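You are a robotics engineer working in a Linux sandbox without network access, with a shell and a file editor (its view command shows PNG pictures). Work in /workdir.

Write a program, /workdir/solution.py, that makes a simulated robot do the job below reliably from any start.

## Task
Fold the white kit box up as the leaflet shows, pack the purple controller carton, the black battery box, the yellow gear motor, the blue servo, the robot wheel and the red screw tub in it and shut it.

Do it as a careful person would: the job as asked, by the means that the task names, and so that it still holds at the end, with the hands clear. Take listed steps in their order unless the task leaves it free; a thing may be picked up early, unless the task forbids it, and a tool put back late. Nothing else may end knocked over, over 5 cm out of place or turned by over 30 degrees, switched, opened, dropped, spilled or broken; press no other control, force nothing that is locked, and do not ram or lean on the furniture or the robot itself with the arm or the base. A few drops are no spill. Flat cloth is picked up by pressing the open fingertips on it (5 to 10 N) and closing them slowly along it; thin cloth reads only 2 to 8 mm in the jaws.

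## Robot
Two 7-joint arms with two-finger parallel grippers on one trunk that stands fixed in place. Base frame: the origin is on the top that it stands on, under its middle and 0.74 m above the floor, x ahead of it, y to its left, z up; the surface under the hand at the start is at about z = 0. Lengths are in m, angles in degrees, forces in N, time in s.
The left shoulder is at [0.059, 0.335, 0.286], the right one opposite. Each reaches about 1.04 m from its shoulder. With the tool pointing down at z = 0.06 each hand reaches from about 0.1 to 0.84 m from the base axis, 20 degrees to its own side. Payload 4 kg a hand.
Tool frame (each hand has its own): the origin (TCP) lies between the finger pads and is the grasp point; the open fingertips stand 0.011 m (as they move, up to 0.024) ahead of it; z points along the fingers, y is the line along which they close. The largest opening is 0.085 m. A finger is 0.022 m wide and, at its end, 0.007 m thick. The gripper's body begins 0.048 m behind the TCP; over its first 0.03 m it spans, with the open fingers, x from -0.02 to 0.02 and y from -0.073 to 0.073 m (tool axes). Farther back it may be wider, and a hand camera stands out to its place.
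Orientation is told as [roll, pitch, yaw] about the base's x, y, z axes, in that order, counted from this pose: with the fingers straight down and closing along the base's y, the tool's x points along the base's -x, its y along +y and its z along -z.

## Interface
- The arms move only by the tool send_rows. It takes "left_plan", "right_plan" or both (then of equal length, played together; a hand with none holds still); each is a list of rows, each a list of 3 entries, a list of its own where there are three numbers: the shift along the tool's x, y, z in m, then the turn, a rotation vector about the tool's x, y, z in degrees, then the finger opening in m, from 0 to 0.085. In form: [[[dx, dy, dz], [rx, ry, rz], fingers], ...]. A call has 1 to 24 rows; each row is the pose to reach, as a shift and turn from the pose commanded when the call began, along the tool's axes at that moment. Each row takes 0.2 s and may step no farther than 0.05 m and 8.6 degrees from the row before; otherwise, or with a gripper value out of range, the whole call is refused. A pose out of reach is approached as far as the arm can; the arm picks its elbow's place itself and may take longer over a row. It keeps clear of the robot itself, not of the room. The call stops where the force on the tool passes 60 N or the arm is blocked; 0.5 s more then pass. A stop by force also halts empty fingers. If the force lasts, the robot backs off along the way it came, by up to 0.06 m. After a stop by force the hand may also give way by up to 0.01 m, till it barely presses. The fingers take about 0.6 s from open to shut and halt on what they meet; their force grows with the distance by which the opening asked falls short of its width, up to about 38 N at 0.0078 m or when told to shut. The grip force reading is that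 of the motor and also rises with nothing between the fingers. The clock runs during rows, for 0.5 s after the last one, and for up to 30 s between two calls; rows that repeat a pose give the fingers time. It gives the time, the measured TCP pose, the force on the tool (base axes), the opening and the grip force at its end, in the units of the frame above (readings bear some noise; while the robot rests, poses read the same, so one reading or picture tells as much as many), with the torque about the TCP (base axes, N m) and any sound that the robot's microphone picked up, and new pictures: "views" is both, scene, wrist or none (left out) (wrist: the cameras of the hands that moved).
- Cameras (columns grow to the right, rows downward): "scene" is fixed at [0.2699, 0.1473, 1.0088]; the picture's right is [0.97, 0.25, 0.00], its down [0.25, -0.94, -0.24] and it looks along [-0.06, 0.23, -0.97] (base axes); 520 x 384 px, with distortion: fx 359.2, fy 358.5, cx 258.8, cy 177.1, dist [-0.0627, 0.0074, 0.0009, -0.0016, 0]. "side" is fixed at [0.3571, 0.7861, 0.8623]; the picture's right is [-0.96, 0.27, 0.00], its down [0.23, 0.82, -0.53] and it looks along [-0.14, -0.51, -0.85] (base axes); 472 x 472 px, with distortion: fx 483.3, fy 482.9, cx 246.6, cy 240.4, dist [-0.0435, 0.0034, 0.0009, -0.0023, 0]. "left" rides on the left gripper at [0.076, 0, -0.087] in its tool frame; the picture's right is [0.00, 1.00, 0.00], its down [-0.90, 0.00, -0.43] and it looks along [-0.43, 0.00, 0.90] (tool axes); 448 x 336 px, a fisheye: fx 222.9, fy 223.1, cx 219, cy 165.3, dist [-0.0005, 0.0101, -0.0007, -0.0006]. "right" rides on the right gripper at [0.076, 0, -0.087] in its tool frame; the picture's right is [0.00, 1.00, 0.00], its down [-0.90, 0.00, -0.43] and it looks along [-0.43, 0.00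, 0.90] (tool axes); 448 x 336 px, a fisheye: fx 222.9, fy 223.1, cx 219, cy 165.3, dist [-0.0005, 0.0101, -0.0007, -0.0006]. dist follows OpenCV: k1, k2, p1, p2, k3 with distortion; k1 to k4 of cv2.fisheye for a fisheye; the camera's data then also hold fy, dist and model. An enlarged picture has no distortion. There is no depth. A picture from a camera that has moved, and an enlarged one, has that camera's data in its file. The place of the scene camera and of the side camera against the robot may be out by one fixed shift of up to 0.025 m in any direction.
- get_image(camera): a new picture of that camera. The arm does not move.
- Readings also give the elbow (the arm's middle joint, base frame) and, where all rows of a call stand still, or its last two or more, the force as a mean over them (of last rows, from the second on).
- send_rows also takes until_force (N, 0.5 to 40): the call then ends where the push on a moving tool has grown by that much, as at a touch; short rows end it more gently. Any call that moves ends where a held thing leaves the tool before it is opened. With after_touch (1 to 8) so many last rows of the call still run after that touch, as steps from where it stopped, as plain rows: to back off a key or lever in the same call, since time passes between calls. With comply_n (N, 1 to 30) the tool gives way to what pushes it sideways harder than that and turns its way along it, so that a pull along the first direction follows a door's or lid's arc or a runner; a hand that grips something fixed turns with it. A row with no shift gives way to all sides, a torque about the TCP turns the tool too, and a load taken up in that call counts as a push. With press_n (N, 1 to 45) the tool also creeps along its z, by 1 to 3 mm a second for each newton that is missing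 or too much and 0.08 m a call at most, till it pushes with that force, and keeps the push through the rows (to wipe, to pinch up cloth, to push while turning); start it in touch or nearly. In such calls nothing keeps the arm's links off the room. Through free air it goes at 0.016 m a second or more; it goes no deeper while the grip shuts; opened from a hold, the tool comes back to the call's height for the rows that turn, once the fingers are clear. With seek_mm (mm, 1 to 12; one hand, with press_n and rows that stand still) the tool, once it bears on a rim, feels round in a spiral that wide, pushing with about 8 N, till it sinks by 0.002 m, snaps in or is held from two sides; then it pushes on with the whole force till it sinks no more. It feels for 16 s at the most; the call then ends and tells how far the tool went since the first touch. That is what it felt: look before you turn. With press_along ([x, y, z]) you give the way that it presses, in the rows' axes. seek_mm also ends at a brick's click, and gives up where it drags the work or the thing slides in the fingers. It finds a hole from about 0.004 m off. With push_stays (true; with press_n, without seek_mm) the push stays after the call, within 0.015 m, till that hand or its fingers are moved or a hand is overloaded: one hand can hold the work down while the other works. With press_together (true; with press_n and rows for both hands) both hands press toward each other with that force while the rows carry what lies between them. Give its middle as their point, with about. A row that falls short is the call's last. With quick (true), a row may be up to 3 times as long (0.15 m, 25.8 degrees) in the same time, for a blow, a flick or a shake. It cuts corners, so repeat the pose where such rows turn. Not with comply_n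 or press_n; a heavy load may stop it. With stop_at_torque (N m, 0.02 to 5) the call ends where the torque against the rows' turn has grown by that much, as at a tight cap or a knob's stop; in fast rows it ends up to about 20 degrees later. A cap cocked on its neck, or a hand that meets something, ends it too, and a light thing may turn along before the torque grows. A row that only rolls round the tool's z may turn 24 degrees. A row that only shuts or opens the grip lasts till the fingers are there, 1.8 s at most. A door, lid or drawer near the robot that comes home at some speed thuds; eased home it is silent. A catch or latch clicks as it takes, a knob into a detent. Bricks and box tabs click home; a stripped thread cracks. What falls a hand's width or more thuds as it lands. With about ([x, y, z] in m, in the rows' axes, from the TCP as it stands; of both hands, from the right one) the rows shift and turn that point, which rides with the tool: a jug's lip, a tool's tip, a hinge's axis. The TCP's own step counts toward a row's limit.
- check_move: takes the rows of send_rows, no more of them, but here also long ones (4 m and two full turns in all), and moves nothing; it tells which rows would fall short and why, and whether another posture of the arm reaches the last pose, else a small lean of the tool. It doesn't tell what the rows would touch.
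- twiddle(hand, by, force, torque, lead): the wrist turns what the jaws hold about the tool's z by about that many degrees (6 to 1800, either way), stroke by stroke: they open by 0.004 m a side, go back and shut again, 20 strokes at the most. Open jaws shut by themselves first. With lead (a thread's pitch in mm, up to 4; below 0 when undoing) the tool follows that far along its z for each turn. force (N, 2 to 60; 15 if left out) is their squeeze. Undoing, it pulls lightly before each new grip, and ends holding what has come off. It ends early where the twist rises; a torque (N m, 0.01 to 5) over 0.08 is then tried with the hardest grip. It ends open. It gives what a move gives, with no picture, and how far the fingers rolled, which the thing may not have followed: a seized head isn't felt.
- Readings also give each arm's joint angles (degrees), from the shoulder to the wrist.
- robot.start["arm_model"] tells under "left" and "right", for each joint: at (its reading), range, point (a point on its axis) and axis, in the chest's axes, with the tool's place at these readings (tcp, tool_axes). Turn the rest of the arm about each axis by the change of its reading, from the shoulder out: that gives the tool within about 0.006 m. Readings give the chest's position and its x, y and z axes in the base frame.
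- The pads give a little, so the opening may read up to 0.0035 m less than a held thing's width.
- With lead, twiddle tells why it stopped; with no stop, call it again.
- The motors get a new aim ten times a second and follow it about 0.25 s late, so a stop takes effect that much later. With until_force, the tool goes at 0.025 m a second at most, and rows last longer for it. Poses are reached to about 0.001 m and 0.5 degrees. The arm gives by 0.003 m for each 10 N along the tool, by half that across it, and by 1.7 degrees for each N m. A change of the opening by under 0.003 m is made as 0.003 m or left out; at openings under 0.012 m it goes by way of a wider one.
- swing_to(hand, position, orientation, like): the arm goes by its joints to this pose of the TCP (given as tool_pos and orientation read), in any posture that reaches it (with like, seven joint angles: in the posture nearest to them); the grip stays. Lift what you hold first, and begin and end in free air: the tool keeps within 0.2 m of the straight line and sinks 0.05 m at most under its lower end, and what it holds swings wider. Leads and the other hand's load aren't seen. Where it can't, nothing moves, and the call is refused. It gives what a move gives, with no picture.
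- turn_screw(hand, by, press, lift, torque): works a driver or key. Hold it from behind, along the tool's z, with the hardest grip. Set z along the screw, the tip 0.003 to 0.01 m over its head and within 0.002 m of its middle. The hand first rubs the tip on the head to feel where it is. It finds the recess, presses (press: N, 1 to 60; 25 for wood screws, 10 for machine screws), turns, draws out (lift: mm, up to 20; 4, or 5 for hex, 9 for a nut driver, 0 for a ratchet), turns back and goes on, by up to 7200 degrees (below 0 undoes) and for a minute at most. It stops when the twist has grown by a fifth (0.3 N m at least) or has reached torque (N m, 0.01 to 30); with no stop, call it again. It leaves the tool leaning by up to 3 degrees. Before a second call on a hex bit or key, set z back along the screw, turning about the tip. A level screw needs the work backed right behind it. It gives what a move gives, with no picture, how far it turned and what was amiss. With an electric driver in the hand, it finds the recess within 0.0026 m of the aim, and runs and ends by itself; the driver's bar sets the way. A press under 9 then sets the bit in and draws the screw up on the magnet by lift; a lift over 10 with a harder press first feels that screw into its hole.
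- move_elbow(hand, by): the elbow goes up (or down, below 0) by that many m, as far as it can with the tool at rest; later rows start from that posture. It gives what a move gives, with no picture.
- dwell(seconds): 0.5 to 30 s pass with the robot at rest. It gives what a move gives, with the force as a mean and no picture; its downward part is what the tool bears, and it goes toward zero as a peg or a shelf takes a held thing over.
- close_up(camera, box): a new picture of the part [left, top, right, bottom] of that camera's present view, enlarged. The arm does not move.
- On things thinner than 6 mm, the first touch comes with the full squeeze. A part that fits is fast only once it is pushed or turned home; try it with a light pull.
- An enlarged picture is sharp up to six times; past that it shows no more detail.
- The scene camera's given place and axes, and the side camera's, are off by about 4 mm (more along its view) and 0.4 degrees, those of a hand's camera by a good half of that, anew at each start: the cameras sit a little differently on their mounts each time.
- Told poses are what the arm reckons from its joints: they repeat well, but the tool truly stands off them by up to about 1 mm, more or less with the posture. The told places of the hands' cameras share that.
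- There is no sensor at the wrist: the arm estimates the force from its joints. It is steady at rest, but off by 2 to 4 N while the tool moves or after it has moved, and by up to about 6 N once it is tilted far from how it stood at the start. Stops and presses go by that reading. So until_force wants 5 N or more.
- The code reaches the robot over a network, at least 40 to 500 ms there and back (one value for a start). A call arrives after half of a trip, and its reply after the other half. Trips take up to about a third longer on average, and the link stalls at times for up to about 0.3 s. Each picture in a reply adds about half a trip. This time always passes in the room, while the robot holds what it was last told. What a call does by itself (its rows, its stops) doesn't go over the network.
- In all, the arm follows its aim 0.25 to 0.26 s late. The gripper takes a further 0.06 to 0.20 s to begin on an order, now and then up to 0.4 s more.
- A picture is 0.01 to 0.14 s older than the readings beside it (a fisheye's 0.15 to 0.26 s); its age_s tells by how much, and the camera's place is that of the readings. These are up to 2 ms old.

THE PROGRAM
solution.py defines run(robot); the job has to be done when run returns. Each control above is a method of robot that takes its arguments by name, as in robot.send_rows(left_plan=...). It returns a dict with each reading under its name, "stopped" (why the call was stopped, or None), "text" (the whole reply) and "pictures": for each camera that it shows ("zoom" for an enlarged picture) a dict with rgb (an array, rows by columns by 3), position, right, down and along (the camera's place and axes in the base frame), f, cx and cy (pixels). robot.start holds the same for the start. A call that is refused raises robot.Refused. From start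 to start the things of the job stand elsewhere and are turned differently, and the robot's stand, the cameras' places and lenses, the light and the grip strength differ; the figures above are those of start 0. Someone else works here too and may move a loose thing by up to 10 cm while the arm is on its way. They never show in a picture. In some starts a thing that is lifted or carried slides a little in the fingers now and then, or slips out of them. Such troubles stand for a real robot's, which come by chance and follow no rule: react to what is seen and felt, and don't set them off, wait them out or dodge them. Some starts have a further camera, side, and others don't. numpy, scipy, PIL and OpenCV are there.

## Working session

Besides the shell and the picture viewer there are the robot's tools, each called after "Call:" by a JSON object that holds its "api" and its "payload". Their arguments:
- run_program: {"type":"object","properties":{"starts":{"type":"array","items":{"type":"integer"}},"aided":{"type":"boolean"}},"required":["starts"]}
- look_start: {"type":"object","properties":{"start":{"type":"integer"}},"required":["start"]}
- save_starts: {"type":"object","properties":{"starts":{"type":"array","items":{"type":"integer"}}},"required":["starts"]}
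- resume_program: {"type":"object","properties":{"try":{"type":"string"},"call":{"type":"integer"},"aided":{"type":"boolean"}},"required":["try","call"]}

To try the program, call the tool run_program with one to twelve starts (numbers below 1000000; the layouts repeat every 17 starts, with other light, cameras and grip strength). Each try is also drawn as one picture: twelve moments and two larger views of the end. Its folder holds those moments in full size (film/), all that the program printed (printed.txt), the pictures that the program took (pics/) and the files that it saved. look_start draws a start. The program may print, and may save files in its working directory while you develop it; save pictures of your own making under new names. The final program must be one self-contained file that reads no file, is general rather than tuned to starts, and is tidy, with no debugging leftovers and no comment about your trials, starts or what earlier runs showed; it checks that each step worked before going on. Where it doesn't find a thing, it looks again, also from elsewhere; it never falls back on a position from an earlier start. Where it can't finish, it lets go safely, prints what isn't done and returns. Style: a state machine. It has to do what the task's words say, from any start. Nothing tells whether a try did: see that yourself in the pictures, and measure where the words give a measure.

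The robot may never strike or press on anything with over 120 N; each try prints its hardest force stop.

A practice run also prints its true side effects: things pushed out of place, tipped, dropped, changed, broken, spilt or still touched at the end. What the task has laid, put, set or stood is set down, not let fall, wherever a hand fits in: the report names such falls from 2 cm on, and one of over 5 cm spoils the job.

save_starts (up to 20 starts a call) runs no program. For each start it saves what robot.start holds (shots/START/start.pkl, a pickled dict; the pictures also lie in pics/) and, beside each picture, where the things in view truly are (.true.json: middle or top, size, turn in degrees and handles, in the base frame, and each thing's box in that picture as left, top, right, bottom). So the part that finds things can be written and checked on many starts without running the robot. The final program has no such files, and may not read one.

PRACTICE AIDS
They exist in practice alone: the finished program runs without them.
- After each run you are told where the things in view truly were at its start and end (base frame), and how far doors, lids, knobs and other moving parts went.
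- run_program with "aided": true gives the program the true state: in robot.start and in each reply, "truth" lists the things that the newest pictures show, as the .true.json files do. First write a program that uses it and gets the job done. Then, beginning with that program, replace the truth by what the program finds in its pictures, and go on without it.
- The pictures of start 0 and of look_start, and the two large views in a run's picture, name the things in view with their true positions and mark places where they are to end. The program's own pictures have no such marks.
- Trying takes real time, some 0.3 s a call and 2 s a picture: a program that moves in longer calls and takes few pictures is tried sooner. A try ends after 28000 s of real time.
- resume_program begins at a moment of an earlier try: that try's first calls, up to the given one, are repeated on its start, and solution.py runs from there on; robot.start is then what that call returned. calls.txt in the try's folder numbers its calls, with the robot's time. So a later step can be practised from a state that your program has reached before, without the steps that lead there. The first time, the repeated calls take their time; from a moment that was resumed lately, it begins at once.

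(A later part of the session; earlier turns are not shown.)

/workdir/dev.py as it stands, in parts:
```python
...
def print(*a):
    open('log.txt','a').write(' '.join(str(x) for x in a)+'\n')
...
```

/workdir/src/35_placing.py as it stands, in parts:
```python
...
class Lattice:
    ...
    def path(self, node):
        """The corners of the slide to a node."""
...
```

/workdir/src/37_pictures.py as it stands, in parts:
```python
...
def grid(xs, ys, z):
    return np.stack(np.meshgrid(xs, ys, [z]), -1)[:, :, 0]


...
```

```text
truly, at the start (base frame, m): white kit box middle [0.31, 0.35, 0.001], turned 127.0 degrees; purple controller carton middle [0.608, 0.663, 0.013], turned -115.0 degrees; white kit box inside top [0.31, 0.349, 0.002], turned 127.0 degrees; black battery box middle [0.569, 0.584, 0.013], turned -118.0 degrees; yellow gear motor middle [0.539, 0.697, 0.014], turned -114.0 degrees; blue servo middle [0.502, 0.617, 0.012], turned -117.0 degrees; robot wheel middle [0.471, 0.73, 0.013], turned -113.0 degrees; red screw tub middle [0.432, 0.651, 0.014], turned -116.0 degrees; box leaflet middle [0.548, 0.109, 0.133], turned -137.0 degrees; goods tray middle [0.52, 0.657, 0.005], turned -116.0 degrees; white kit box left back ear middle [0.308, 0.188, 0.001], turned to 0.0 degrees (shut 90.0, open 0.0); white kit box right front ear middle [0.314, 0.513, 0.001], turned to -0.0 degrees (shut 90.0, open 0.0); white kit box left lid wing middle [0.222, 0.133, 0.001], turned to 0.0 degrees (shut 90.0, open 0.0); white kit box inner wall middle [0.436, 0.446, 0.001], turned to -0.0 degrees (shut 90.0, open 0.0); white kit box wall top middle [0.414, 0.429, 0.001], turned to -0.0 degrees (shut 90.0, open 0.0); white kit box left side middle [0.388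, 0.249, 0.001], turned to 0.0 degrees (shut 90.0, open 0.0)
truly, at the end (base frame, m): white kit box middle [0.416, 0.387, 0.001], turned 60.0 degrees; white kit box inside top [0.415, 0.388, 0.002], turned 60.0 degrees; white kit box wall top middle [0.478, 0.351, 0.054], turned to 95.2 degrees (shut 90.0, open 0.0); white kit box lid flap middle [0.473, 0.354, 0.035], turned to 89.6 degrees (shut 90.0, open 0.0); white kit box front wall middle [0.48, 0.35, 0.028], turned to 89.5 degrees (shut 90.0, open 0.0); white kit box inner wall middle [0.476, 0.352, 0.028], turned to 84.0 degrees (shut 90.0, open 0.0); white kit box right front ear middle [0.514, 0.413, 0.027], turned to 89.6 degrees (shut 90.0, open 0.0); white kit box lid middle [0.411, 0.39, 0.056], turned to 90.1 degrees (shut 90.0, open 0.0); white kit box left lid wing middle [0.366, 0.305, 0.035], turned to 92.5 degrees (shut 90.0, open 0.0); white kit box left side middle [0.365, 0.3, 0.028], turned to 89.8 degrees (shut 90.0, open 0.0); white kit box right lid wing middle [0.463, 0.472, 0.035], turned to 92.1 degrees (shut 90.0, open 0.0); box leaflet middle [0.551, 0.101, 0.133], turned -139.0 degrees; white kit box back wall middle [0.35, 0.425, 0.028], turned to 88.3 degrees (shut 90.0, open 0.0); white kit box right side middle [0.466, 0.475, 0.028], turned to 89.7 degrees (shut 90.0, open 0.0); white kit box right back ear middle [0.393, 0.485, 0.027], turned to 96.4 degrees (shut 90.0, open 0.0); yellow polishing cloth middle [0.766, 0.45, 0.018], its own corners [[0.804, 0.384, 0.001], [0.874, 0.433, 0.007], [0.69, 0.494, 0.001], [0.671, 0.368, 0.001]], 29% lying open
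truly, parts that move: white kit box left back ear turns from 90 (shut) to 0 (open) degrees: 0 at the start, -76.3 to 172 on the way, 93.9 at the end; white kit box right front ear turns from 90 (shut) to 0 (open) degrees: -0 at the start, -76.2 to 172 on the way, 89.6 at the end; white kit box left lid wing turns from 90 (shut) to 0 (open) degrees: 0 at the start, 0 to 172 on the way, 92.5 at the end; white kit box inner wall turns from 90 (shut) to 0 (open) degrees: -0 at the start, -0.3 to 108.5 on the way, 84 at the end; white kit box wall top turns from 90 (shut) to 0 (open) degrees: -0 at the start, -0.4 to 96.6 on the way, 95.2 at the end; white kit box left side turns from 90 (shut) to 0 (open) degrees: 0 at the start, 0 to 163.7 on the way, 89.8 at the end; white kit box back wall turns from 90 (shut) to 0 (open) degrees: -0 at the start, -0.2 to 90.6 on the way, 88.3 at the end; white kit box lid turns from 90 (shut) to 0 (open) degrees: 0 at the start, -0.6 to 90.1 on the way, 90.1 at the end
The box is folded, packed and shut.

start 223: the program ran to its end; ended at 851 s after 430 calls; force stops 0; side effects: none; picture: runs/083_start223/film.png
truly, at the start (base frame, m): white kit box middle [0.327, 0.381, 0.001], turned 117.0 degrees; purple controller carton middle [0.62, 0.603, 0.013], turned -132.0 degrees; white kit box inside top [0.326, 0.381, 0.002], turned 117.0 degrees; black battery box middle [0.561, 0.539, 0.013], turned -135.0 degrees; yellow gear motor middle [0.564, 0.655, 0.014], turned -131.0 degrees; blue servo middle [0.506, 0.589, 0.012], turned -134.0 degrees; robot wheel middle [0.509, 0.706, 0.013], turned -130.0 degrees; red screw tub middle [0.449, 0.642, 0.014], turned -133.0 degrees; box leaflet middle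 [0.534, 0.149, 0.133], turned -132.0 degrees; white kit box left back ear middle [0.297, 0.222, 0.001], turned to 0.0 degrees (shut 90.0, open 0.0); white kit box right front ear middle [0.359, 0.541, 0.001], turned to -0.0 degrees (shut 90.0, open 0.0); white kit box right side middle [0.269, 0.494, 0.001], turned to 0.0 degrees (shut 90.0, open 0.0); white kit box left lid wing middle [0.202, 0.183, 0.001], turned to 0.0 degrees (shut 90.0, open 0.0); white kit box left side middle [0.386, 0.268, 0.001], turned to 0.0 degrees (shut 90.0, open 0.0); white kit box right back ear middle [0.18, 0.448, 0.001], turned to 0.0 degrees (shut 90.0, open 0.0); white kit box left front ear middle [0.476, 0.315, 0.001], turned to -0.0 degrees (shut 90.0, open 0.0)
truly, at the end (base frame, m): white kit box middle [0.31, 0.268, 0.001], turned -32.0 degrees; white kit box wall top middle [0.271, 0.207, 0.054], turned to 92.7 degrees (shut 90.0, open 0.0); white kit box front wall middle [0.27, 0.205, 0.028], turned to 89.5 degrees (shut 90.0, open 0.0); white kit box lid flap middle [0.274, 0.212, 0.03], turned to 87.4 degrees (shut 90.0, open 0.0); white kit box inner wall middle [0.273, 0.209, 0.028], turned to 86.5 degrees (shut 90.0, open 0.0); white kit box lid middle [0.313, 0.272, 0.053], turned to 92.5 degrees (shut 90.0, open 0.0); white kit box back wall middle [0.35, 0.332, 0.028], turned to 88.2 degrees (shut 90.0, open 0.0); white kit box left lid wing middle [0.229, 0.321, 0.032], turned to 91.7 degrees (shut 90.0, open 0.0); white kit box left side middle [0.224, 0.322, 0.028], turned to 89.5 degrees (shut 90.0, open 0.0); white kit box right side middle [0.395, 0.214, 0.028], turned to 89.7 degrees (shut 90.0, open 0.0); box leaflet middle [0.534, 0.149, 0.133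], turned -132.0 degrees; goods tray middle [0.535, 0.622, 0.005], turned -133.0 degrees; yellow polishing cloth middle [0.766, 0.45, 0.018], its own corners [[0.804, 0.384, 0.001], [0.874, 0.433, 0.007], [0.69, 0.494, 0.001], [0.671, 0.368, 0.001]], 29% lying open
truly, parts that move: white kit box left back ear turns from 90 (shut) to 0 (open) degrees: 0 at the start, -76.7 to 172 on the way, 90.3 at the end; white kit box right front ear turns from 90 (shut) to 0 (open) degrees: -0 at the start, -76.7 to 172 on the way, 89.6 at the end; white kit box right side turns from 90 (shut) to 0 (open) degrees: 0 at the start, 0 to 165.4 on the way, 89.7 at the end; white kit box left lid wing turns from 90 (shut) to 0 (open) degrees: 0 at the start, 0 to 172 on the way, 91.7 at the end; white kit box left side turns from 90 (shut) to 0 (open) degrees: 0 at the start, 0 to 163.6 on the way, 89.5 at the end; white kit box right back ear turns from 90 (shut) to 0 (open) degrees: 0 at the start, -81.9 to 172 on the way, 92.1 at the end; white kit box left front ear turns from 90 (shut) to 0 (open) degrees: -0 at the start, -72.5 to 172 on the way, 89.6 at the end; white kit box back wall turns from 90 (shut) to 0 (open) degrees: -0 at the start, -0.2 to 90.5 on the way, 88.2 at the end
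The box is folded, packed and shut.

start 224: the program ran to its end; ended at 868 s after 412 calls; force stops 0; side effects: none; picture: runs/083_start224/film.png
truly, at the start (base frame, m): white kit box middle [0.293, 0.362, 0.001], turned 130.0 degrees; purple controller carton middle [0.611, 0.609, 0.013], turned -147.0 degrees; white kit box inside top [0.292, 0.362, 0.002], turned 130.0 degrees; black battery box middle [0.536, 0.562, 0.013], turned -150.0 degrees; yellow gear motor middle [0.571, 0.673, 0.014], turned -146.0 degrees; blue servo middle [0.497, 0.625, 0.012], turned -149.0 degrees; robot wheel middle [0.531, 0.738, 0.013], turned -145.0 degrees; red screw tub middle [0.456, 0.691, 0.014], turned -148.0 degrees; box leaflet middle [0.509, 0.189, 0.133], turned -128.0 degrees; white kit box inner wall middle [0.414, 0.464, 0.001], turned to -0.0 degrees (shut 90.0, open 0.0); white kit box wall top middle [0.392, 0.446, 0.001], turned to -0.0 degrees (shut 90.0, open 0.0); white kit box left back ear middle [0.297, 0.2, 0.001], turned to 0.0 degrees (shut 90.0, open 0.0); white kit box front wall middle [0.37, 0.427, 0.001], turned to -0.0 degrees (shut 90.0, open 0.0); white kit box right front ear middle [0.289, 0.525, 0.001], turned to -0.0 degrees (shut 90.0, open 0.0); white kit box left lid wing middle [0.214, 0.142, 0.001], turned to 0.0 degrees (shut 90.0, open 0.0); goods tray middle [0.533, 0.65, 0.005], turned -148.0 degrees
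truly, at the end (base frame, m): white kit box middle [0.335, 0.455, 0.001], turned 59.0 degrees; white kit box inside top [0.334, 0.455, 0.002], turned 59.0 degrees; white kit box wall top middle [0.397, 0.417, 0.054], turned to 90.0 degrees (shut 90.0, open 0.0); white kit box lid flap middle [0.391, 0.42, 0.038], turned to 89.6 degrees (shut 90.0, open 0.0); white kit box front wall middle [0.399, 0.416, 0.028], turned to 89.5 degrees (shut 90.0, open 0.0); white kit box inner wall middle [0.394, 0.418, 0.028], turned to 89.2 degrees (shut 90.0, open 0.0); white kit box right front ear middle [0.434, 0.478, 0.027], turned to 89.6 degrees (shut 90.0, open 0.0); white kit box lid middle [0.33, 0.458, 0.057], turned to 89.9 degrees (shut 90.0, open 0.0); white kit box left lid wing middle [0.283, 0.373, 0.037], turned to 92.9 degrees (shut 90.0, open 0.0); box leaflet middle [0.509, 0.189, 0.133], turned -128.0 degrees; white kit box left side middle [0.282, 0.368, 0.028], turned to 89.2 degrees (shut 90.0, open 0.0); white kit box right lid wing middle [0.384, 0.538, 0.037], turned to 92.5 degrees (shut 90.0, open 0.0); white kit box back wall middle [0.27, 0.494, 0.028], turned to 87.6 degrees (shut 90.0, open 0.0); white kit box right side middle [0.388, 0.541, 0.028], turned to 89.7 degrees (shut 90.0, open 0.0); white kit box left back ear middle [0.235, 0.43, 0.028], turned to 89.7 degrees (shut 90.0, open 0.0); goods tray middle [0.533, 0.65, 0.005], turned -148.0 degrees
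truly, parts that move: white kit box inner wall turns from 90 (shut) to 0 (open) degrees: -0 at the start, -0 to 106.5 on the way, 89.2 at the end; white kit box wall top turns from 90 (shut) to 0 (open) degrees: -0 at the start, -0.1 to 90.1 on the way, 90 at the end; white kit box left back ear turns from 90 (shut) to 0 (open) degrees: 0 at the start, -79 to 172 on the way, 89.7 at the end; white kit box front wall turns from 90 (shut) to 0 (open) degrees: -0 at the start, -0 to 90.5 on the way, 89.5 at the end; white kit box right front ear turns from 90 (shut) to 0 (open) degrees: -0 at the start, -75.9 to 172 on the way, 89.6 at the end; white kit box left lid wing turns from 90 (shut) to 0 (open) degrees: 0 at the start, 0 to 172 on the way, 92.9 at the end; white kit box back wall turns from 90 (shut) to 0 (open) degrees: -0 at the start, -0.5 to 90.5 on the way, 87.6 at the end; white kit box left side turns from 90 (shut) to 0 (open) degrees: 0 at the start, 0 to 164.2 on the way, 89.2 at the end
The box is folded, packed and shut.

start 225: the program ran to its end; ended at 960 s after 429 calls; force stops 0; side effects: none; picture: runs/083_start225/film.png
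truly, at the start (base frame, m): white kit box middle [0.298, 0.37, 0.001], turned 110.0 degrees; purple controller carton middle [0.62, 0.601, 0.013], turned -140.0 degrees; white kit box inside top [0.297, 0.369, 0.002], turned 110.0 degrees; black battery box middle [0.551, 0.546, 0.013], turned -143.0 degrees; yellow gear motor middle [0.572, 0.66, 0.014], turned -139.0 degrees; blue servo middle [0.505, 0.604, 0.012], turned -142.0 degrees; robot wheel middle [0.524, 0.72, 0.013], turned -138.0 degrees; red screw tub middle [0.456, 0.665, 0.014], turned -141.0 degrees; box leaflet middle [0.499, 0.135, 0.133], turned -122.0 degrees; goods tray middle [0.538, 0.633, 0.005], turned -141.0 degrees; white kit box right front ear middle [0.351, 0.524, 0.001], turned to -0.0 degrees (shut 90.0, open 0.0); white kit box inner wall middle [0.447, 0.423, 0.001], turned to -0.0 degrees (shut 90.0, open 0.0); white kit box wall top middle [0.42, 0.413, 0.001], turned to -0.0 degrees (shut 90.0, open 0.0); white kit box right side middle [0.255, 0.49, 0.001], turned to 0.0 degrees (shut 90.0, open 0.0); white kit box front wall middle [0.393, 0.404, 0.001], turned to -0.0 degrees (shut 90.0, open 0.0); white kit box left side middle [0.34, 0.25, 0.001], turned to 0.0 degrees (shut 90.0, open 0.0)
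truly, at the end (base frame, m): white kit box middle [0.306, 0.275, 0.001], turned -16.0 degrees; white kit box wall top middle [0.286, 0.205, 0.054], turned to 94.5 degrees (shut 90.0, open 0.0); white kit box lid flap middle [0.288, 0.211, 0.036], turned to 89.2 degrees (shut 90.0, open 0.0); white kit box front wall middle [0.286, 0.203, 0.028], turned to 89.5 degrees (shut 90.0, open 0.0); white kit box lid middle [0.308, 0.281, 0.056], turned to 90.4 degrees (shut 90.0, open 0.0); white kit box right lid wing middle [0.399, 0.25, 0.036], turned to 92.5 degrees (shut 90.0, open 0.0); white kit box right side middle [0.403, 0.248, 0.028], turned to 89.8 degrees (shut 90.0, open 0.0); white kit box left lid wing middle [0.214, 0.303, 0.036], turned to 92.6 degrees (shut 90.0, open 0.0); white kit box back wall middle [0.327, 0.348, 0.028], turned to 87.6 degrees (shut 90.0, open 0.0); white kit box left side middle [0.209, 0.303, 0.028], turned to 89.6 degrees (shut 90.0, open 0.0); box leaflet middle [0.499, 0.135, 0.133], turned -122.0 degrees; goods tray middle [0.538, 0.633, 0.005], turned -141.0 degrees
truly, parts that move: white kit box right front ear turns from 90 (shut) to 0 (open) degrees: -0 at the start, -77.9 to 172 on the way, 89.6 at the end; white kit box inner wall turns from 90 (shut) to 0 (open) degrees: -0 at the start, -0.1 to 98.1 on the way, 84.7 at the end; white kit box wall top turns from 90 (shut) to 0 (open) degrees: -0 at the start, -0.1 to 94.6 on the way, 94.5 at the end; white kit box right side turns from 90 (shut) to 0 (open) degrees: 0 at the start, 0 to 165.7 on the way, 89.8 at the end; white kit box front wall turns from 90 (shut) to 0 (open) degrees: -0 at the start, -0 to 90.5 on the way, 89.5 at the end; white kit box left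 side turns from 90 (shut) to 0 (open) degrees: 0 at the start, 0 to 164 on the way, 89.6 at the end; white kit box back wall turns from 90 (shut) to 0 (open) degrees: -0 at the start, -0.4 to 90.5 on the way, 87.6 at the end; white kit box left back ear turns from 90 (shut) to 0 (open) degrees: 0 at the start, -78.4 to 172 on the way, 89.7 at the end
The box is folded, packed and shut.

start 226: the program ran to its end; ended at 1305 s after 651 calls; force stops 0; side effects: none; picture: runs/083_start226/film.png
truly, at the start (base frame, m): white kit box middle [0.138, 0.11, 0.001], turned 126.0 degrees; purple controller carton middle [0.389, 0.397, 0.013], turned -139.0 degrees; white kit box inside top [0.137, 0.109, 0.002], turned 126.0 degrees; black battery box middle [0.322, 0.341, 0.013], turned -142.0 degrees; yellow gear motor middle [0.34, 0.455, 0.014], turned -138.0 degrees; blue servo middle [0.274, 0.397, 0.012], turned -141.0 degrees; robot wheel middle [0.291, 0.514, 0.013], turned -137.0 degrees; red screw tub middle [0.224, 0.457, 0.014], turned -140.0 degrees; box leaflet middle [0.319, -0.067, 0.133], turned -143.0 degrees; white kit box left front ear middle [0.295, 0.067, 0.001], turned to -0.0 degrees (shut 90.0, open 0.0); goods tray middle [0.307, 0.427, 0.005], turned -140.0 degrees; white kit box left side middle [0.213, 0.007, 0.001], turned to 0.0 degrees (shut 90.0, open 0.0); white kit box inner wall middle [0.266, 0.203, 0.001], turned to -0.0 degrees (shut 90.0, open 0.0); white kit box wall top middle [0.243, 0.186, 0.001], turned to -0.0 degrees (shut 90.0, open 0.0); white kit box front wall middle [0.22, 0.169, 0.001], turned to -0.0 degrees (shut 90.0, open 0.0); yellow polishing cloth middle [0.554, 0.238, 0.018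], its own corners [[0.592, 0.172, 0.001], [0.662, 0.221, 0.007], [0.478, 0.282, 0.001], [0.459, 0.156, 0.001]], 29% lying open
truly, at the end (base frame, m): white kit box wall top middle [0.008, 0.131, 0.054], turned to 92.9 degrees (shut 90.0, open 0.0); white kit box lid flap middle [0.002, 0.134, 0.034], turned to 88.7 degrees (shut 90.0, open 0.0); white kit box front wall middle [0.01, 0.13, 0.028], turned to 89.5 degrees (shut 90.0, open 0.0); white kit box lid middle [-0.061, 0.168, 0.055], turned to 91.0 degrees (shut 90.0, open 0.0); white kit box right lid wing middle [-0.013, 0.252, 0.035], turned to 91.7 degrees (shut 90.0, open 0.0); white kit box left lid wing middle [-0.103, 0.08, 0.035], turned to 91.4 degrees (shut 90.0, open 0.0); white kit box right side middle [-0.009, 0.255, 0.028], turned to 89.6 degrees (shut 90.0, open 0.0); white kit box back wall middle [-0.123, 0.2, 0.028], turned to 87.9 degrees (shut 90.0, open 0.0); white kit box left side middle [-0.103, 0.076, 0.028], turned to 89.6 degrees (shut 90.0, open 0.0); white kit box right back ear middle [-0.085, 0.263, 0.027], turned to 92.1 degrees (shut 90.0, open 0.0); box leaflet middle [0.319, -0.067, 0.133], turned -143.0 degrees; goods tray middle [0.307, 0.427, 0.005], turned -140.0 degrees
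truly, parts that move: white kit box left front ear turns from 90 (shut) to 0 (open) degrees: -0 at the start, -75.3 to 172 on the way, 89.6 at the end; white kit box left side turns from 90 (shut) to 0 (open) degrees: 0 at the start, 0 to 164.9 on the way, 89.6 at the end; white kit box inner wall turns from 90 (shut) to 0 (open) degrees: -0 at the start, -0 to 103.3 on the way, 86.3 at the end; white kit box wall top turns from 90 (shut) to 0 (open) degrees: -0 at the start, -0 to 96.5 on the way, 92.9 at the end; white kit box front wall turns from 90 (shut) to 0 (open) degrees: -0 at the start, -0 to 90.5 on the way, 89.5 at the end; white kit box left back ear turns from 90 (shut) to 0 (open) degrees: 0 at the start, -82 to 172 on the way, 92.6 at the end; white kit box right front ear turns from 90 (shut) to 0 (open) degrees: -0 at the start, -73.6 to 172 on the way, 89.6 at the end; white kit box back wall turns from 90 (shut) to 0 (open) degrees: -0 at the start, -1.1 to 90.5 on the way, 87.9 at the end
The box is folded, packed and shut.

start 227: the program ran to its end; ended at 882 s after 434 calls; force stops 0; side effects: none; picture: runs/083_start227/film.png
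truly, at the start (base frame, m): white kit box middle [0.275, 0.306, 0.001], turned 146.0 degrees; purple controller carton middle [0.543, 0.549, 0.013], turned -131.0 degrees; white kit box inside top [0.275, 0.305, 0.002], turned 146.0 degrees; black battery box middle [0.484, 0.484, 0.013], turned -134.0 degrees; yellow gear motor middle [0.487, 0.6, 0.014], turned -130.0 degrees; blue servo middle [0.429, 0.533, 0.012], turned -133.0 degrees; robot wheel middle [0.431, 0.651, 0.013], turned -129.0 degrees; red screw tub middle [0.371, 0.586, 0.014], turned -132.0 degrees; box leaflet middle [0.467, 0.069, 0.133], turned -138.0 degrees; white kit box left back ear middle [0.324, 0.152, 0.001], turned to 0.0 degrees (shut 90.0, open 0.0); white kit box left lid wing middle [0.259, 0.073, 0.001], turned to 0.0 degrees (shut 90.0, open 0.0); white kit box left side middle [0.381, 0.234, 0.001], turned to 0.0 degrees (shut 90.0, open 0.0); white kit box back wall middle [0.218, 0.223, 0.001], turned to -0.0 degrees (shut 90.0, open 0.0); white kit box lid middle [0.163, 0.142, 0.001], turned to 0.0 degrees (shut 90.0, open 0.0); white kit box inner wall middle [0.365, 0.437, 0.001], turned to -0.0 degrees (shut 90.0, open 0.0); white kit box wall top middle [0.349, 0.414, 0.001], turned to -0.0 degrees (shut 90.0, open 0.0)
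truly, at the end (base frame, m): white kit box middle [0.278, 0.226, 0.001], turned 4.0 degrees; white kit box wall top middle [0.283, 0.154, 0.054], turned to 90.3 degrees (shut 90.0, open 0.0); white kit box lid flap middle [0.283, 0.16, 0.037], turned to 89.5 degrees (shut 90.0, open 0.0); white kit box front wall middle [0.283, 0.152, 0.028], turned to 89.5 degrees (shut 90.0, open 0.0); white kit box inner wall middle [0.283, 0.157, 0.028], turned to 88.9 degrees (shut 90.0, open 0.0); white kit box right front ear middle [0.355, 0.16, 0.028], turned to 89.6 degrees (shut 90.0, open 0.0); white kit box lid middle [0.277, 0.232, 0.057], turned to 90.1 degrees (shut 90.0, open 0.0); box leaflet middle [0.467, 0.069, 0.133], turned -138.0 degrees; white kit box right lid wing middle [0.374, 0.235, 0.036], turned to 92.0 degrees (shut 90.0, open 0.0); white kit box left lid wing middle [0.181, 0.221, 0.036], turned to 91.7 degrees (shut 90.0, open 0.0); white kit box left side middle [0.177, 0.219, 0.028], turned to 89.8 degrees (shut 90.0, open 0.0); white kit box right side middle [0.379, 0.234, 0.028], turned to 89.3 degrees (shut 90.0, open 0.0); white kit box back wall middle [0.272, 0.302, 0.028], turned to 87.8 degrees (shut 90.0, open 0.0); white kit box right back ear middle [0.345, 0.303, 0.028], turned to 91.3 degrees (shut 90.0, open 0.0); goods tray middle [0.457, 0.567, 0.005], turned -132.0 degrees
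truly, parts that move: white kit box left back ear turns from 90 (shut) to 0 (open) degrees: 0 at the start, -74.4 to 172 on the way, 91.9 at the end; white kit box left lid wing turns from 90 (shut) to 0 (open) degrees: 0 at the start, 0 to 172 on the way, 91.7 at the end; white kit box left side turns from 90 (shut) to 0 (open) degrees: 0 at the start, 0 to 163.9 on the way, 89.8 at the end; white kit box back wall turns from 90 (shut) to 0 (open) degrees: -0 at the start, -0.6 to 90.5 on the way, 87.8 at the end; white kit box lid turns from 90 (shut) to 0 (open) degrees: 0 at the start, -0.7 to 90.1 on the way, 90.1 at the end; white kit box inner wall turns from 90 (shut) to 0 (open) degrees: -0 at the start, -0 to 105.7 on the way, 88.9 at the end; white kit box wall top turns from 90 (shut) to 0 (open) degrees: -0 at the start, -0 to 90.4 on the way, 90.3 at the end; white kit box lid flap turns from 90 (shut) to 0 (open) degrees: 0 at the start, 0 to 122 on the way, 89.5 at the end
The box is folded, packed and shut.

start 228: the program ran to its end; ended at 899 s after 441 calls; force stops 0; side effects: none; picture: runs/083_start228/film.png
truly, at the start (base frame, m): white kit box middle [0.288, 0.365, 0.001], turned 143.0 degrees; purple controller carton middle [0.616, 0.633, 0.013], turned -127.0 degrees; white kit box inside top [0.288, 0.365, 0.002], turned 143.0 degrees; black battery box middle [0.562, 0.563, 0.013], turned -130.0 degrees; yellow gear motor middle [0.555, 0.679, 0.014], turned -126.0 degrees; blue servo middle [0.503, 0.608, 0.012], turned -129.0 degrees; robot wheel middle [0.495, 0.726, 0.013], turned -125.0 degrees; red screw tub middle [0.441, 0.656, 0.014], turned -128.0 degrees; box leaflet middle [0.524,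 0.168, 0.133], turned -137.0 degrees; white kit box left lid wing middle [0.26, 0.133, 0.001], turned to 0.0 degrees (shut 90.0, open 0.0); white kit box left back ear middle [0.329, 0.208, 0.001], turned to 0.0 degrees (shut 90.0, open 0.0); white kit box left side middle [0.39, 0.288, 0.001], turned to 0.0 degrees (shut 90.0, open 0.0); white kit box inner wall middle [0.384, 0.492, 0.001], turned to -0.0 degrees (shut 90.0, open 0.0); white kit box wall top middle [0.367, 0.469, 0.001], turned to -0.0 degrees (shut 90.0, open 0.0); white kit box lid middle [0.168, 0.207, 0.001], turned to 0.0 degrees (shut 90.0, open 0.0); white kit box front wall middle [0.35, 0.446, 0.001], turned to -0.0 degrees (shut 90.0, open 0.0)
truly, at the end (base frame, m): white kit box middle [0.304, 0.304, 0.001], turned 30.0 degrees; white kit box inside top [0.304, 0.305, 0.002], turned 30.0 degrees; white kit box wall top middle [0.34, 0.241, 0.054], turned to 92.4 degrees (shut 90.0, open 0.0); white kit box front wall middle [0.341, 0.239, 0.028], turned to 89.5 degrees (shut 90.0, open 0.0); white kit box lid flap middle [0.337, 0.246, 0.03], turned to 87.4 degrees (shut 90.0, open 0.0); white kit box inner wall middle [0.339, 0.243, 0.028], turned to 86.8 degrees (shut 90.0, open 0.0); box leaflet middle [0.524, 0.168, 0.133], turned -137.0 degrees; white kit box right front ear middle [0.402, 0.277, 0.027], turned to 89.6 degrees (shut 90.0, open 0.0); white kit box lid middle [0.302, 0.308, 0.053], turned to 92.5 degrees (shut 90.0, open 0.0); white kit box left lid wing middle [0.219, 0.257, 0.033], turned to 91.7 degrees (shut 90.0, open 0.0); white kit box back wall middle [0.267, 0.369, 0.028], turned to 88.1 degrees (shut 90.0, open 0.0); white kit box left side middle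 [0.216, 0.254, 0.028], turned to 89.4 degrees (shut 90.0, open 0.0); white kit box right lid wing middle [0.387, 0.354, 0.033], turned to 91.8 degrees (shut 90.0, open 0.0); white kit box right side middle [0.392, 0.354, 0.028], turned to 89.9 degrees (shut 90.0, open 0.0); goods tray middle [0.528, 0.644, 0.005], turned -128.0 degrees
truly, parts that move: white kit box left lid wing turns from 90 (shut) to 0 (open) degrees: 0 at the start, 0 to 172 on the way, 91.7 at the end; white kit box left back ear turns from 90 (shut) to 0 (open) degrees: 0 at the start, -41.1 to 172 on the way, 91.8 at the end; white kit box left side turns from 90 (shut) to 0 (open) degrees: 0 at the start, 0 to 155.4 on the way, 89.4 at the end; white kit box inner wall turns from 90 (shut) to 0 (open) degrees: -0 at the start, -0.2 to 124.9 on the way, 86.8 at the end; white kit box wall top turns from 90 (shut) to 0 (open) degrees: -0 at the start, -0.3 to 94.1 on the way, 92.4 at the end; white kit box lid turns from 90 (shut) to 0 (open) degrees: 0 at the start, -0.1 to 92.5 on the way, 92.5 at the end; white kit box front wall turns from 90 (shut) to 0 (open) degrees: -0 at the start, -0 to 90.6 on the way, 89.5 at the end; white kit box back wall turns from 90 (shut) to 0 (open) degrees: -0 at the start, -0.2 to 90.5 on the way, 88.1 at the end
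The box is folded, packed and shut.

start 229: the program ran to its end; ended at 1358 s after 563 calls; force stops 0; side effects: none; picture: runs/083_start229/film.png
truly, at the start (base frame, m): white kit box middle [0.221, 0.224, 0.001], turned 140.0 degrees; purple controller carton middle [0.465, 0.456, 0.013], turned -147.0 degrees; white kit box inside top [0.22, 0.223, 0.002], turned 140.0 degrees; black battery box middle [0.39, 0.41, 0.013], turned -150.0 degrees; yellow gear motor middle [0.425, 0.521, 0.014], turned -146.0 degrees; blue servo middle [0.352, 0.473, 0.012], turned -149.0 degrees; robot wheel middle [0.386, 0.585, 0.013], turned -145.0 degrees; red screw tub middle [0.311, 0.539, 0.014], turned -148.0 degrees; box leaflet middle [0.375, -0.018, 0.133], turned -135.0 degrees; white kit box left back ear middle [0.253, 0.065, 0.001], turned to 0.0 degrees (shut 90.0, open 0.0); white kit box left side middle [0.318, 0.141, 0.001], turned to 0.0 degrees (shut 90.0, open 0.0); white kit box left lid wing middle [0.18, -0.007, 0.001], turned to 0.0 degrees (shut 90.0, open 0.0); white kit box left front ear middle [0.384, 0.219, 0.001], turned to -0.0 degrees (shut 90.0, open 0.0); goods tray middle [0.388, 0.498, 0.005], turned -148.0 degrees; white kit box back wall middle [0.155, 0.146, 0.001], turned to -0.0 degrees (shut 90.0, open 0.0); white kit box lid middle [0.092, 0.072, 0.001], turned to 0.0 degrees (shut 90.0, open 0.0)
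truly, at the end (base frame, m): white kit box wall top middle [0.112, 0.157, 0.054], turned to 86.6 degrees (shut 90.0, open 0.0); white kit box front wall middle [0.114, 0.156, 0.028], turned to 89.5 degrees (shut 90.0, open 0.0); white kit box inner wall middle [0.109, 0.157, 0.028], turned to 92.6 degrees (shut 90.0, open 0.0); white kit box lid flap middle [0.106, 0.157, 0.029], turned to 88.4 degrees (shut 90.0, open 0.0); white kit box lid middle [0.036, 0.167, 0.053], turned to 91.7 degrees (shut 90.0, open 0.0); white kit box left lid wing middle [0.025, 0.071, 0.032], turned to 93.1 degrees (shut 90.0, open 0.0); white kit box back wall middle [-0.034, 0.177, 0.028], turned to 89.1 degrees (shut 90.0, open 0.0); white kit box left side middle [0.026, 0.066, 0.028], turned to 89.7 degrees (shut 90.0, open 0.0); white kit box right side middle [0.054, 0.267, 0.028], turned to 89.3 degrees (shut 90.0, open 0.0); box leaflet middle [0.375, -0.018, 0.133], turned -135.0 degrees; goods tray middle [0.388, 0.498, 0.005], turned -148.0 degrees
truly, parts that move: white kit box left back ear turns from 90 (shut) to 0 (open) degrees: 0 at the start, -81 to 172 on the way, 89.6 at the end; white kit box left side turns from 90 (shut) to 0 (open) degrees: 0 at the start, 0 to 164.6 on the way, 89.7 at the end; white kit box left lid wing turns from 90 (shut) to 0 (open) degrees: 0 at the start, 0 to 172 on the way, 93.1 at the end; white kit box left front ear turns from 90 (shut) to 0 (open) degrees: -0 at the start, -74.5 to 172 on the way, 89.6 at the end; white kit box back wall turns from 90 (shut) to 0 (open) degrees: -0 at the start, -0.8 to 90.5 on the way, 89.1 at the end; white kit box lid turns from 90 (shut) to 0 (open) degrees: 0 at the start, -0.8 to 91.7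 on the way, 91.7 at the end; white kit box wall top turns from 90 (shut) to 0 (open) degrees: -0 at the start, -0.1 to 90.1 on the way, 86.6 at the end; white kit box inner wall turns from 90 (shut) to 0 (open) degrees: -0 at the start, -0.1 to 125.8 on the way, 92.6 at the end
The box is folded, packed and shut.

start 230: the program ran to its end; ended at 1359 s after 578 calls; force stops 0; side effects: none; picture: runs/083_start230/film.png
truly, at the start (base frame, m): white kit box middle [0.204, 0.225, 0.001], turned 144.0 degrees; purple controller carton middle [0.475, 0.446, 0.013], turned -140.0 degrees; white kit box inside top [0.203, 0.224, 0.002], turned 144.0 degrees; black battery box middle [0.407, 0.39, 0.013], turned -143.0 degrees; yellow gear motor middle [0.427, 0.504, 0.014], turned -139.0 degrees; blue servo middle [0.36, 0.447, 0.012], turned -142.0 degrees; robot wheel middle [0.379, 0.563, 0.013], turned -138.0 degrees; red screw tub middle [0.31, 0.507, 0.014], turned -141.0 degrees; box leaflet middle [0.382, 0.031, 0.133], turned -125.0 degrees; goods tray middle [0.393, 0.477, 0.005], turned -141.0 degrees; yellow polishing cloth middle [0.624, 0.309, 0.018], its own corners [[0.663, 0.242, 0.001], [0.733, 0.291, 0.007], [0.549, 0.353, 0.001], [0.529, 0.226, 0.001]], 29% lying open; white kit box left back ear middle [0.247, 0.069, 0.001], turned to 0.0 degrees (shut 90.0, open 0.0); white kit box left side middle [0.307, 0.149, 0.001], turned to 0.0 degrees (shut 90.0, open 0.0); white kit box inner wall middle [0.298, 0.353, 0.001], turned to -0.0 degrees (shut 90.0, open 0.0); white kit box left lid wing middle [0.179, -0.008, 0.001], turned to 0.0 degrees (shut 90.0, open 0.0); white kit box wall top middle [0.281, 0.33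, 0.001], turned to -0.0 degrees (shut 90.0, open 0.0)
truly, at the end (base frame, m): white kit box middle [0.05, 0.163, 0.001], turned 88.0 degrees; white kit box wall top middle [0.123, 0.161, 0.054], turned to 89.9 degrees (shut 90.0, open 0.0); white kit box lid flap middle [0.116, 0.161, 0.034], turned to 88.3 degrees (shut 90.0, open 0.0); white kit box front wall middle [0.125, 0.161, 0.028], turned to 89.5 degrees (shut 90.0, open 0.0); white kit box inner wall middle [0.12, 0.161, 0.028], turned to 89.3 degrees (shut 90.0, open 0.0); white kit box lid middle [0.045, 0.163, 0.055], turned to 91.5 degrees (shut 90.0, open 0.0); white kit box left lid wing middle [0.046, 0.067, 0.034], turned to 92.9 degrees (shut 90.0, open 0.0); white kit box back wall middle [-0.025, 0.165, 0.028], turned to 87.7 degrees (shut 90.0, open 0.0); white kit box left side middle [0.047, 0.062, 0.028], turned to 89.7 degrees (shut 90.0, open 0.0); white kit box right side middle [0.053, 0.264, 0.028], turned to 89.4 degrees (shut 90.0, open 0.0); box leaflet middle [0.387, 0.026, 0.133], turned -127.0 degrees; goods tray middle [0.393, 0.476, 0.005], turned -141.0 degrees
truly, parts that move: white kit box left back ear turns from 90 (shut) to 0 (open) degrees: 0 at the start, -79.9 to 172 on the way, 89.6 at the end; white kit box left side turns from 90 (shut) to 0 (open) degrees: 0 at the start, 0 to 164.4 on the way, 89.7 at the end; white kit box inner wall turns from 90 (shut) to 0 (open) degrees: -0 at the start, -0 to 105.8 on the way, 89.3 at the end; white kit box left lid wing turns from 90 (shut) to 0 (open) degrees: 0 at the start, 0 to 172 on the way, 92.9 at the end; white kit box wall top turns from 90 (shut) to 0 (open) degrees: -0 at the start, -0 to 92.4 on the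 way, 89.9 at the end; white kit box left front ear turns from 90 (shut) to 0 (open) degrees: -0 at the start, -74 to 172 on the way, 89.6 at the end; white kit box back wall turns from 90 (shut) to 0 (open) degrees: -0 at the start, -0.3 to 90.5 on the way, 87.7 at the end; white kit box lid turns from 90 (shut) to 0 (open) degrees: 0 at the start, -0.5 to 91.5 on the way, 91.5 at the end
The box is folded, packed and shut.
```

```bash
cd /workdir && python3 q53.py 083 && cat runs/083_*/printed.txt | sort | uniq -c && cmp solution.py runs/083_start230/solution.py && echo same
```

```text
     12 The box is folded, packed and shut.
same
```

View /workdir/v/a.png

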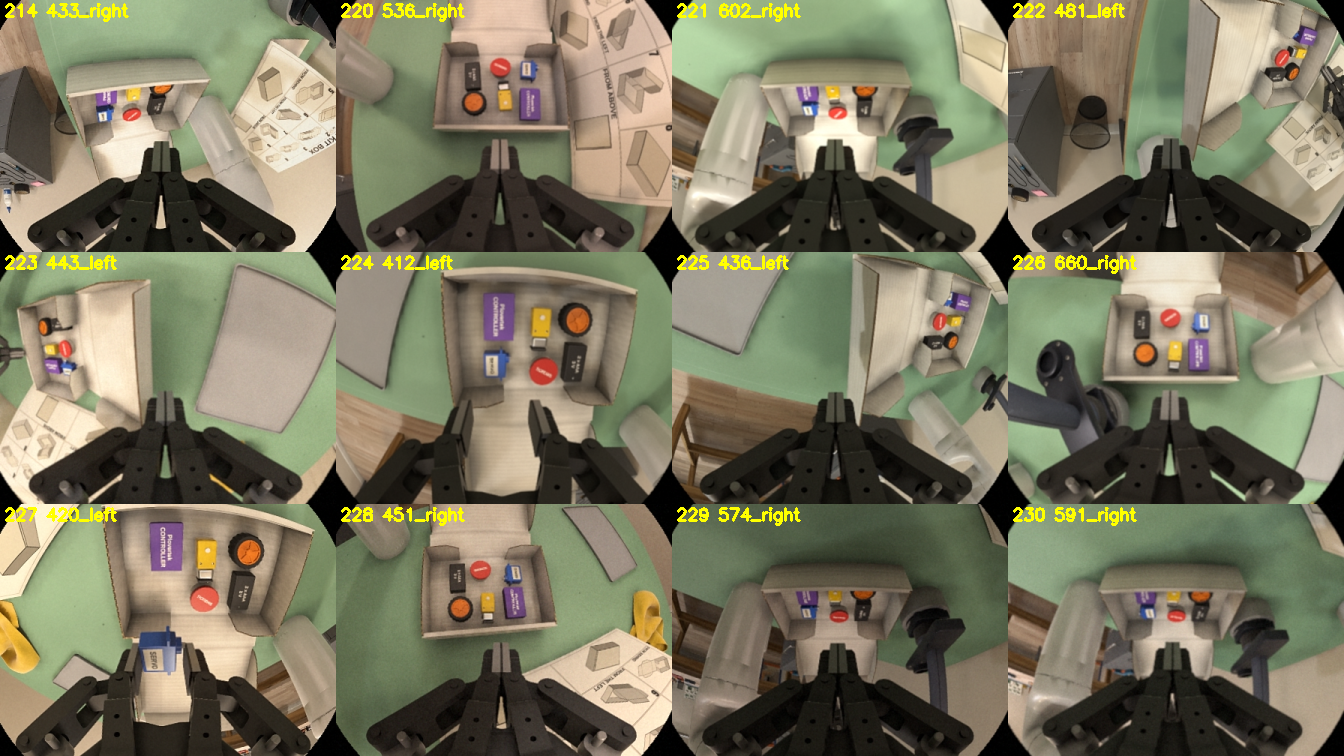

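View /workdir/v/b.png

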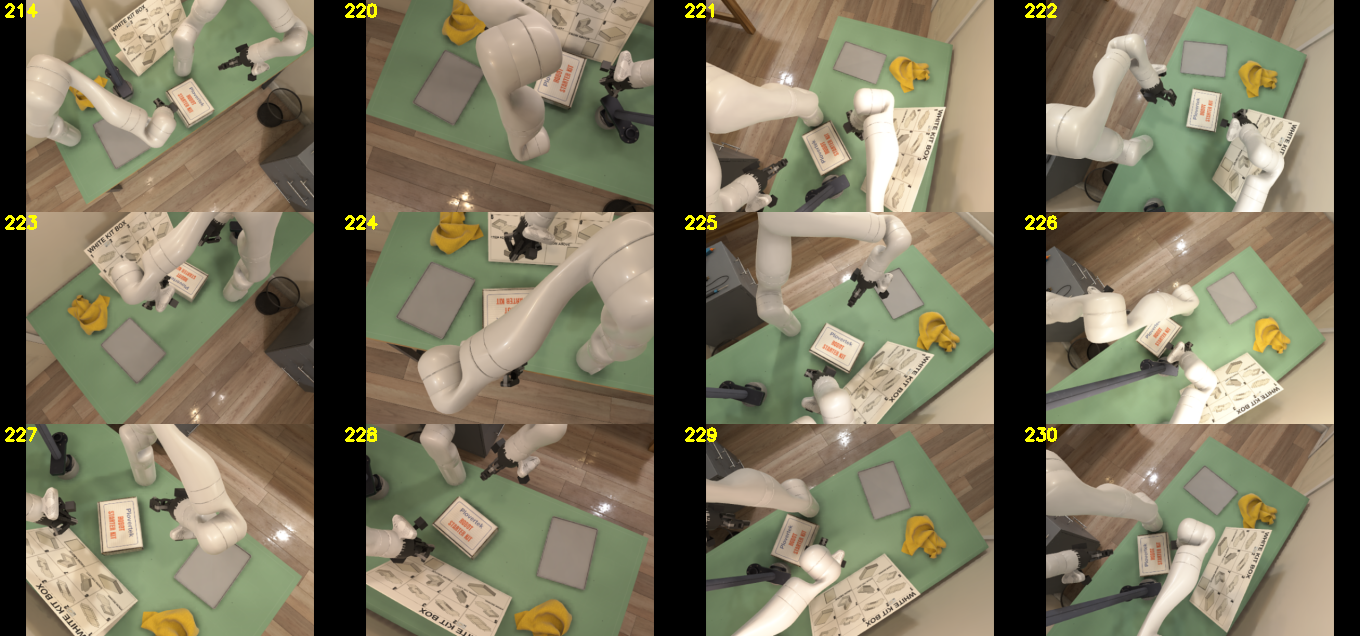

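```bash
cd /workdir && python3 - <<'E'
import cv2,lib,glob,os
fs=[f for f in sorted(glob.glob('runs/083_start227/pics/*.png')) if ('left' in f or 'right' in f) and int(os.path.basename(f)[:3])>420][:3]
cv2.imwrite('v/a.png',lib.grid([cv2.imread(f) for f in fs],3)); print(fs)
E
```

```text
['runs/083_start227/pics/426_left.png', 'runs/083_start227/pics/429_left.png', 'runs/083_start227/pics/442_left.png']
```

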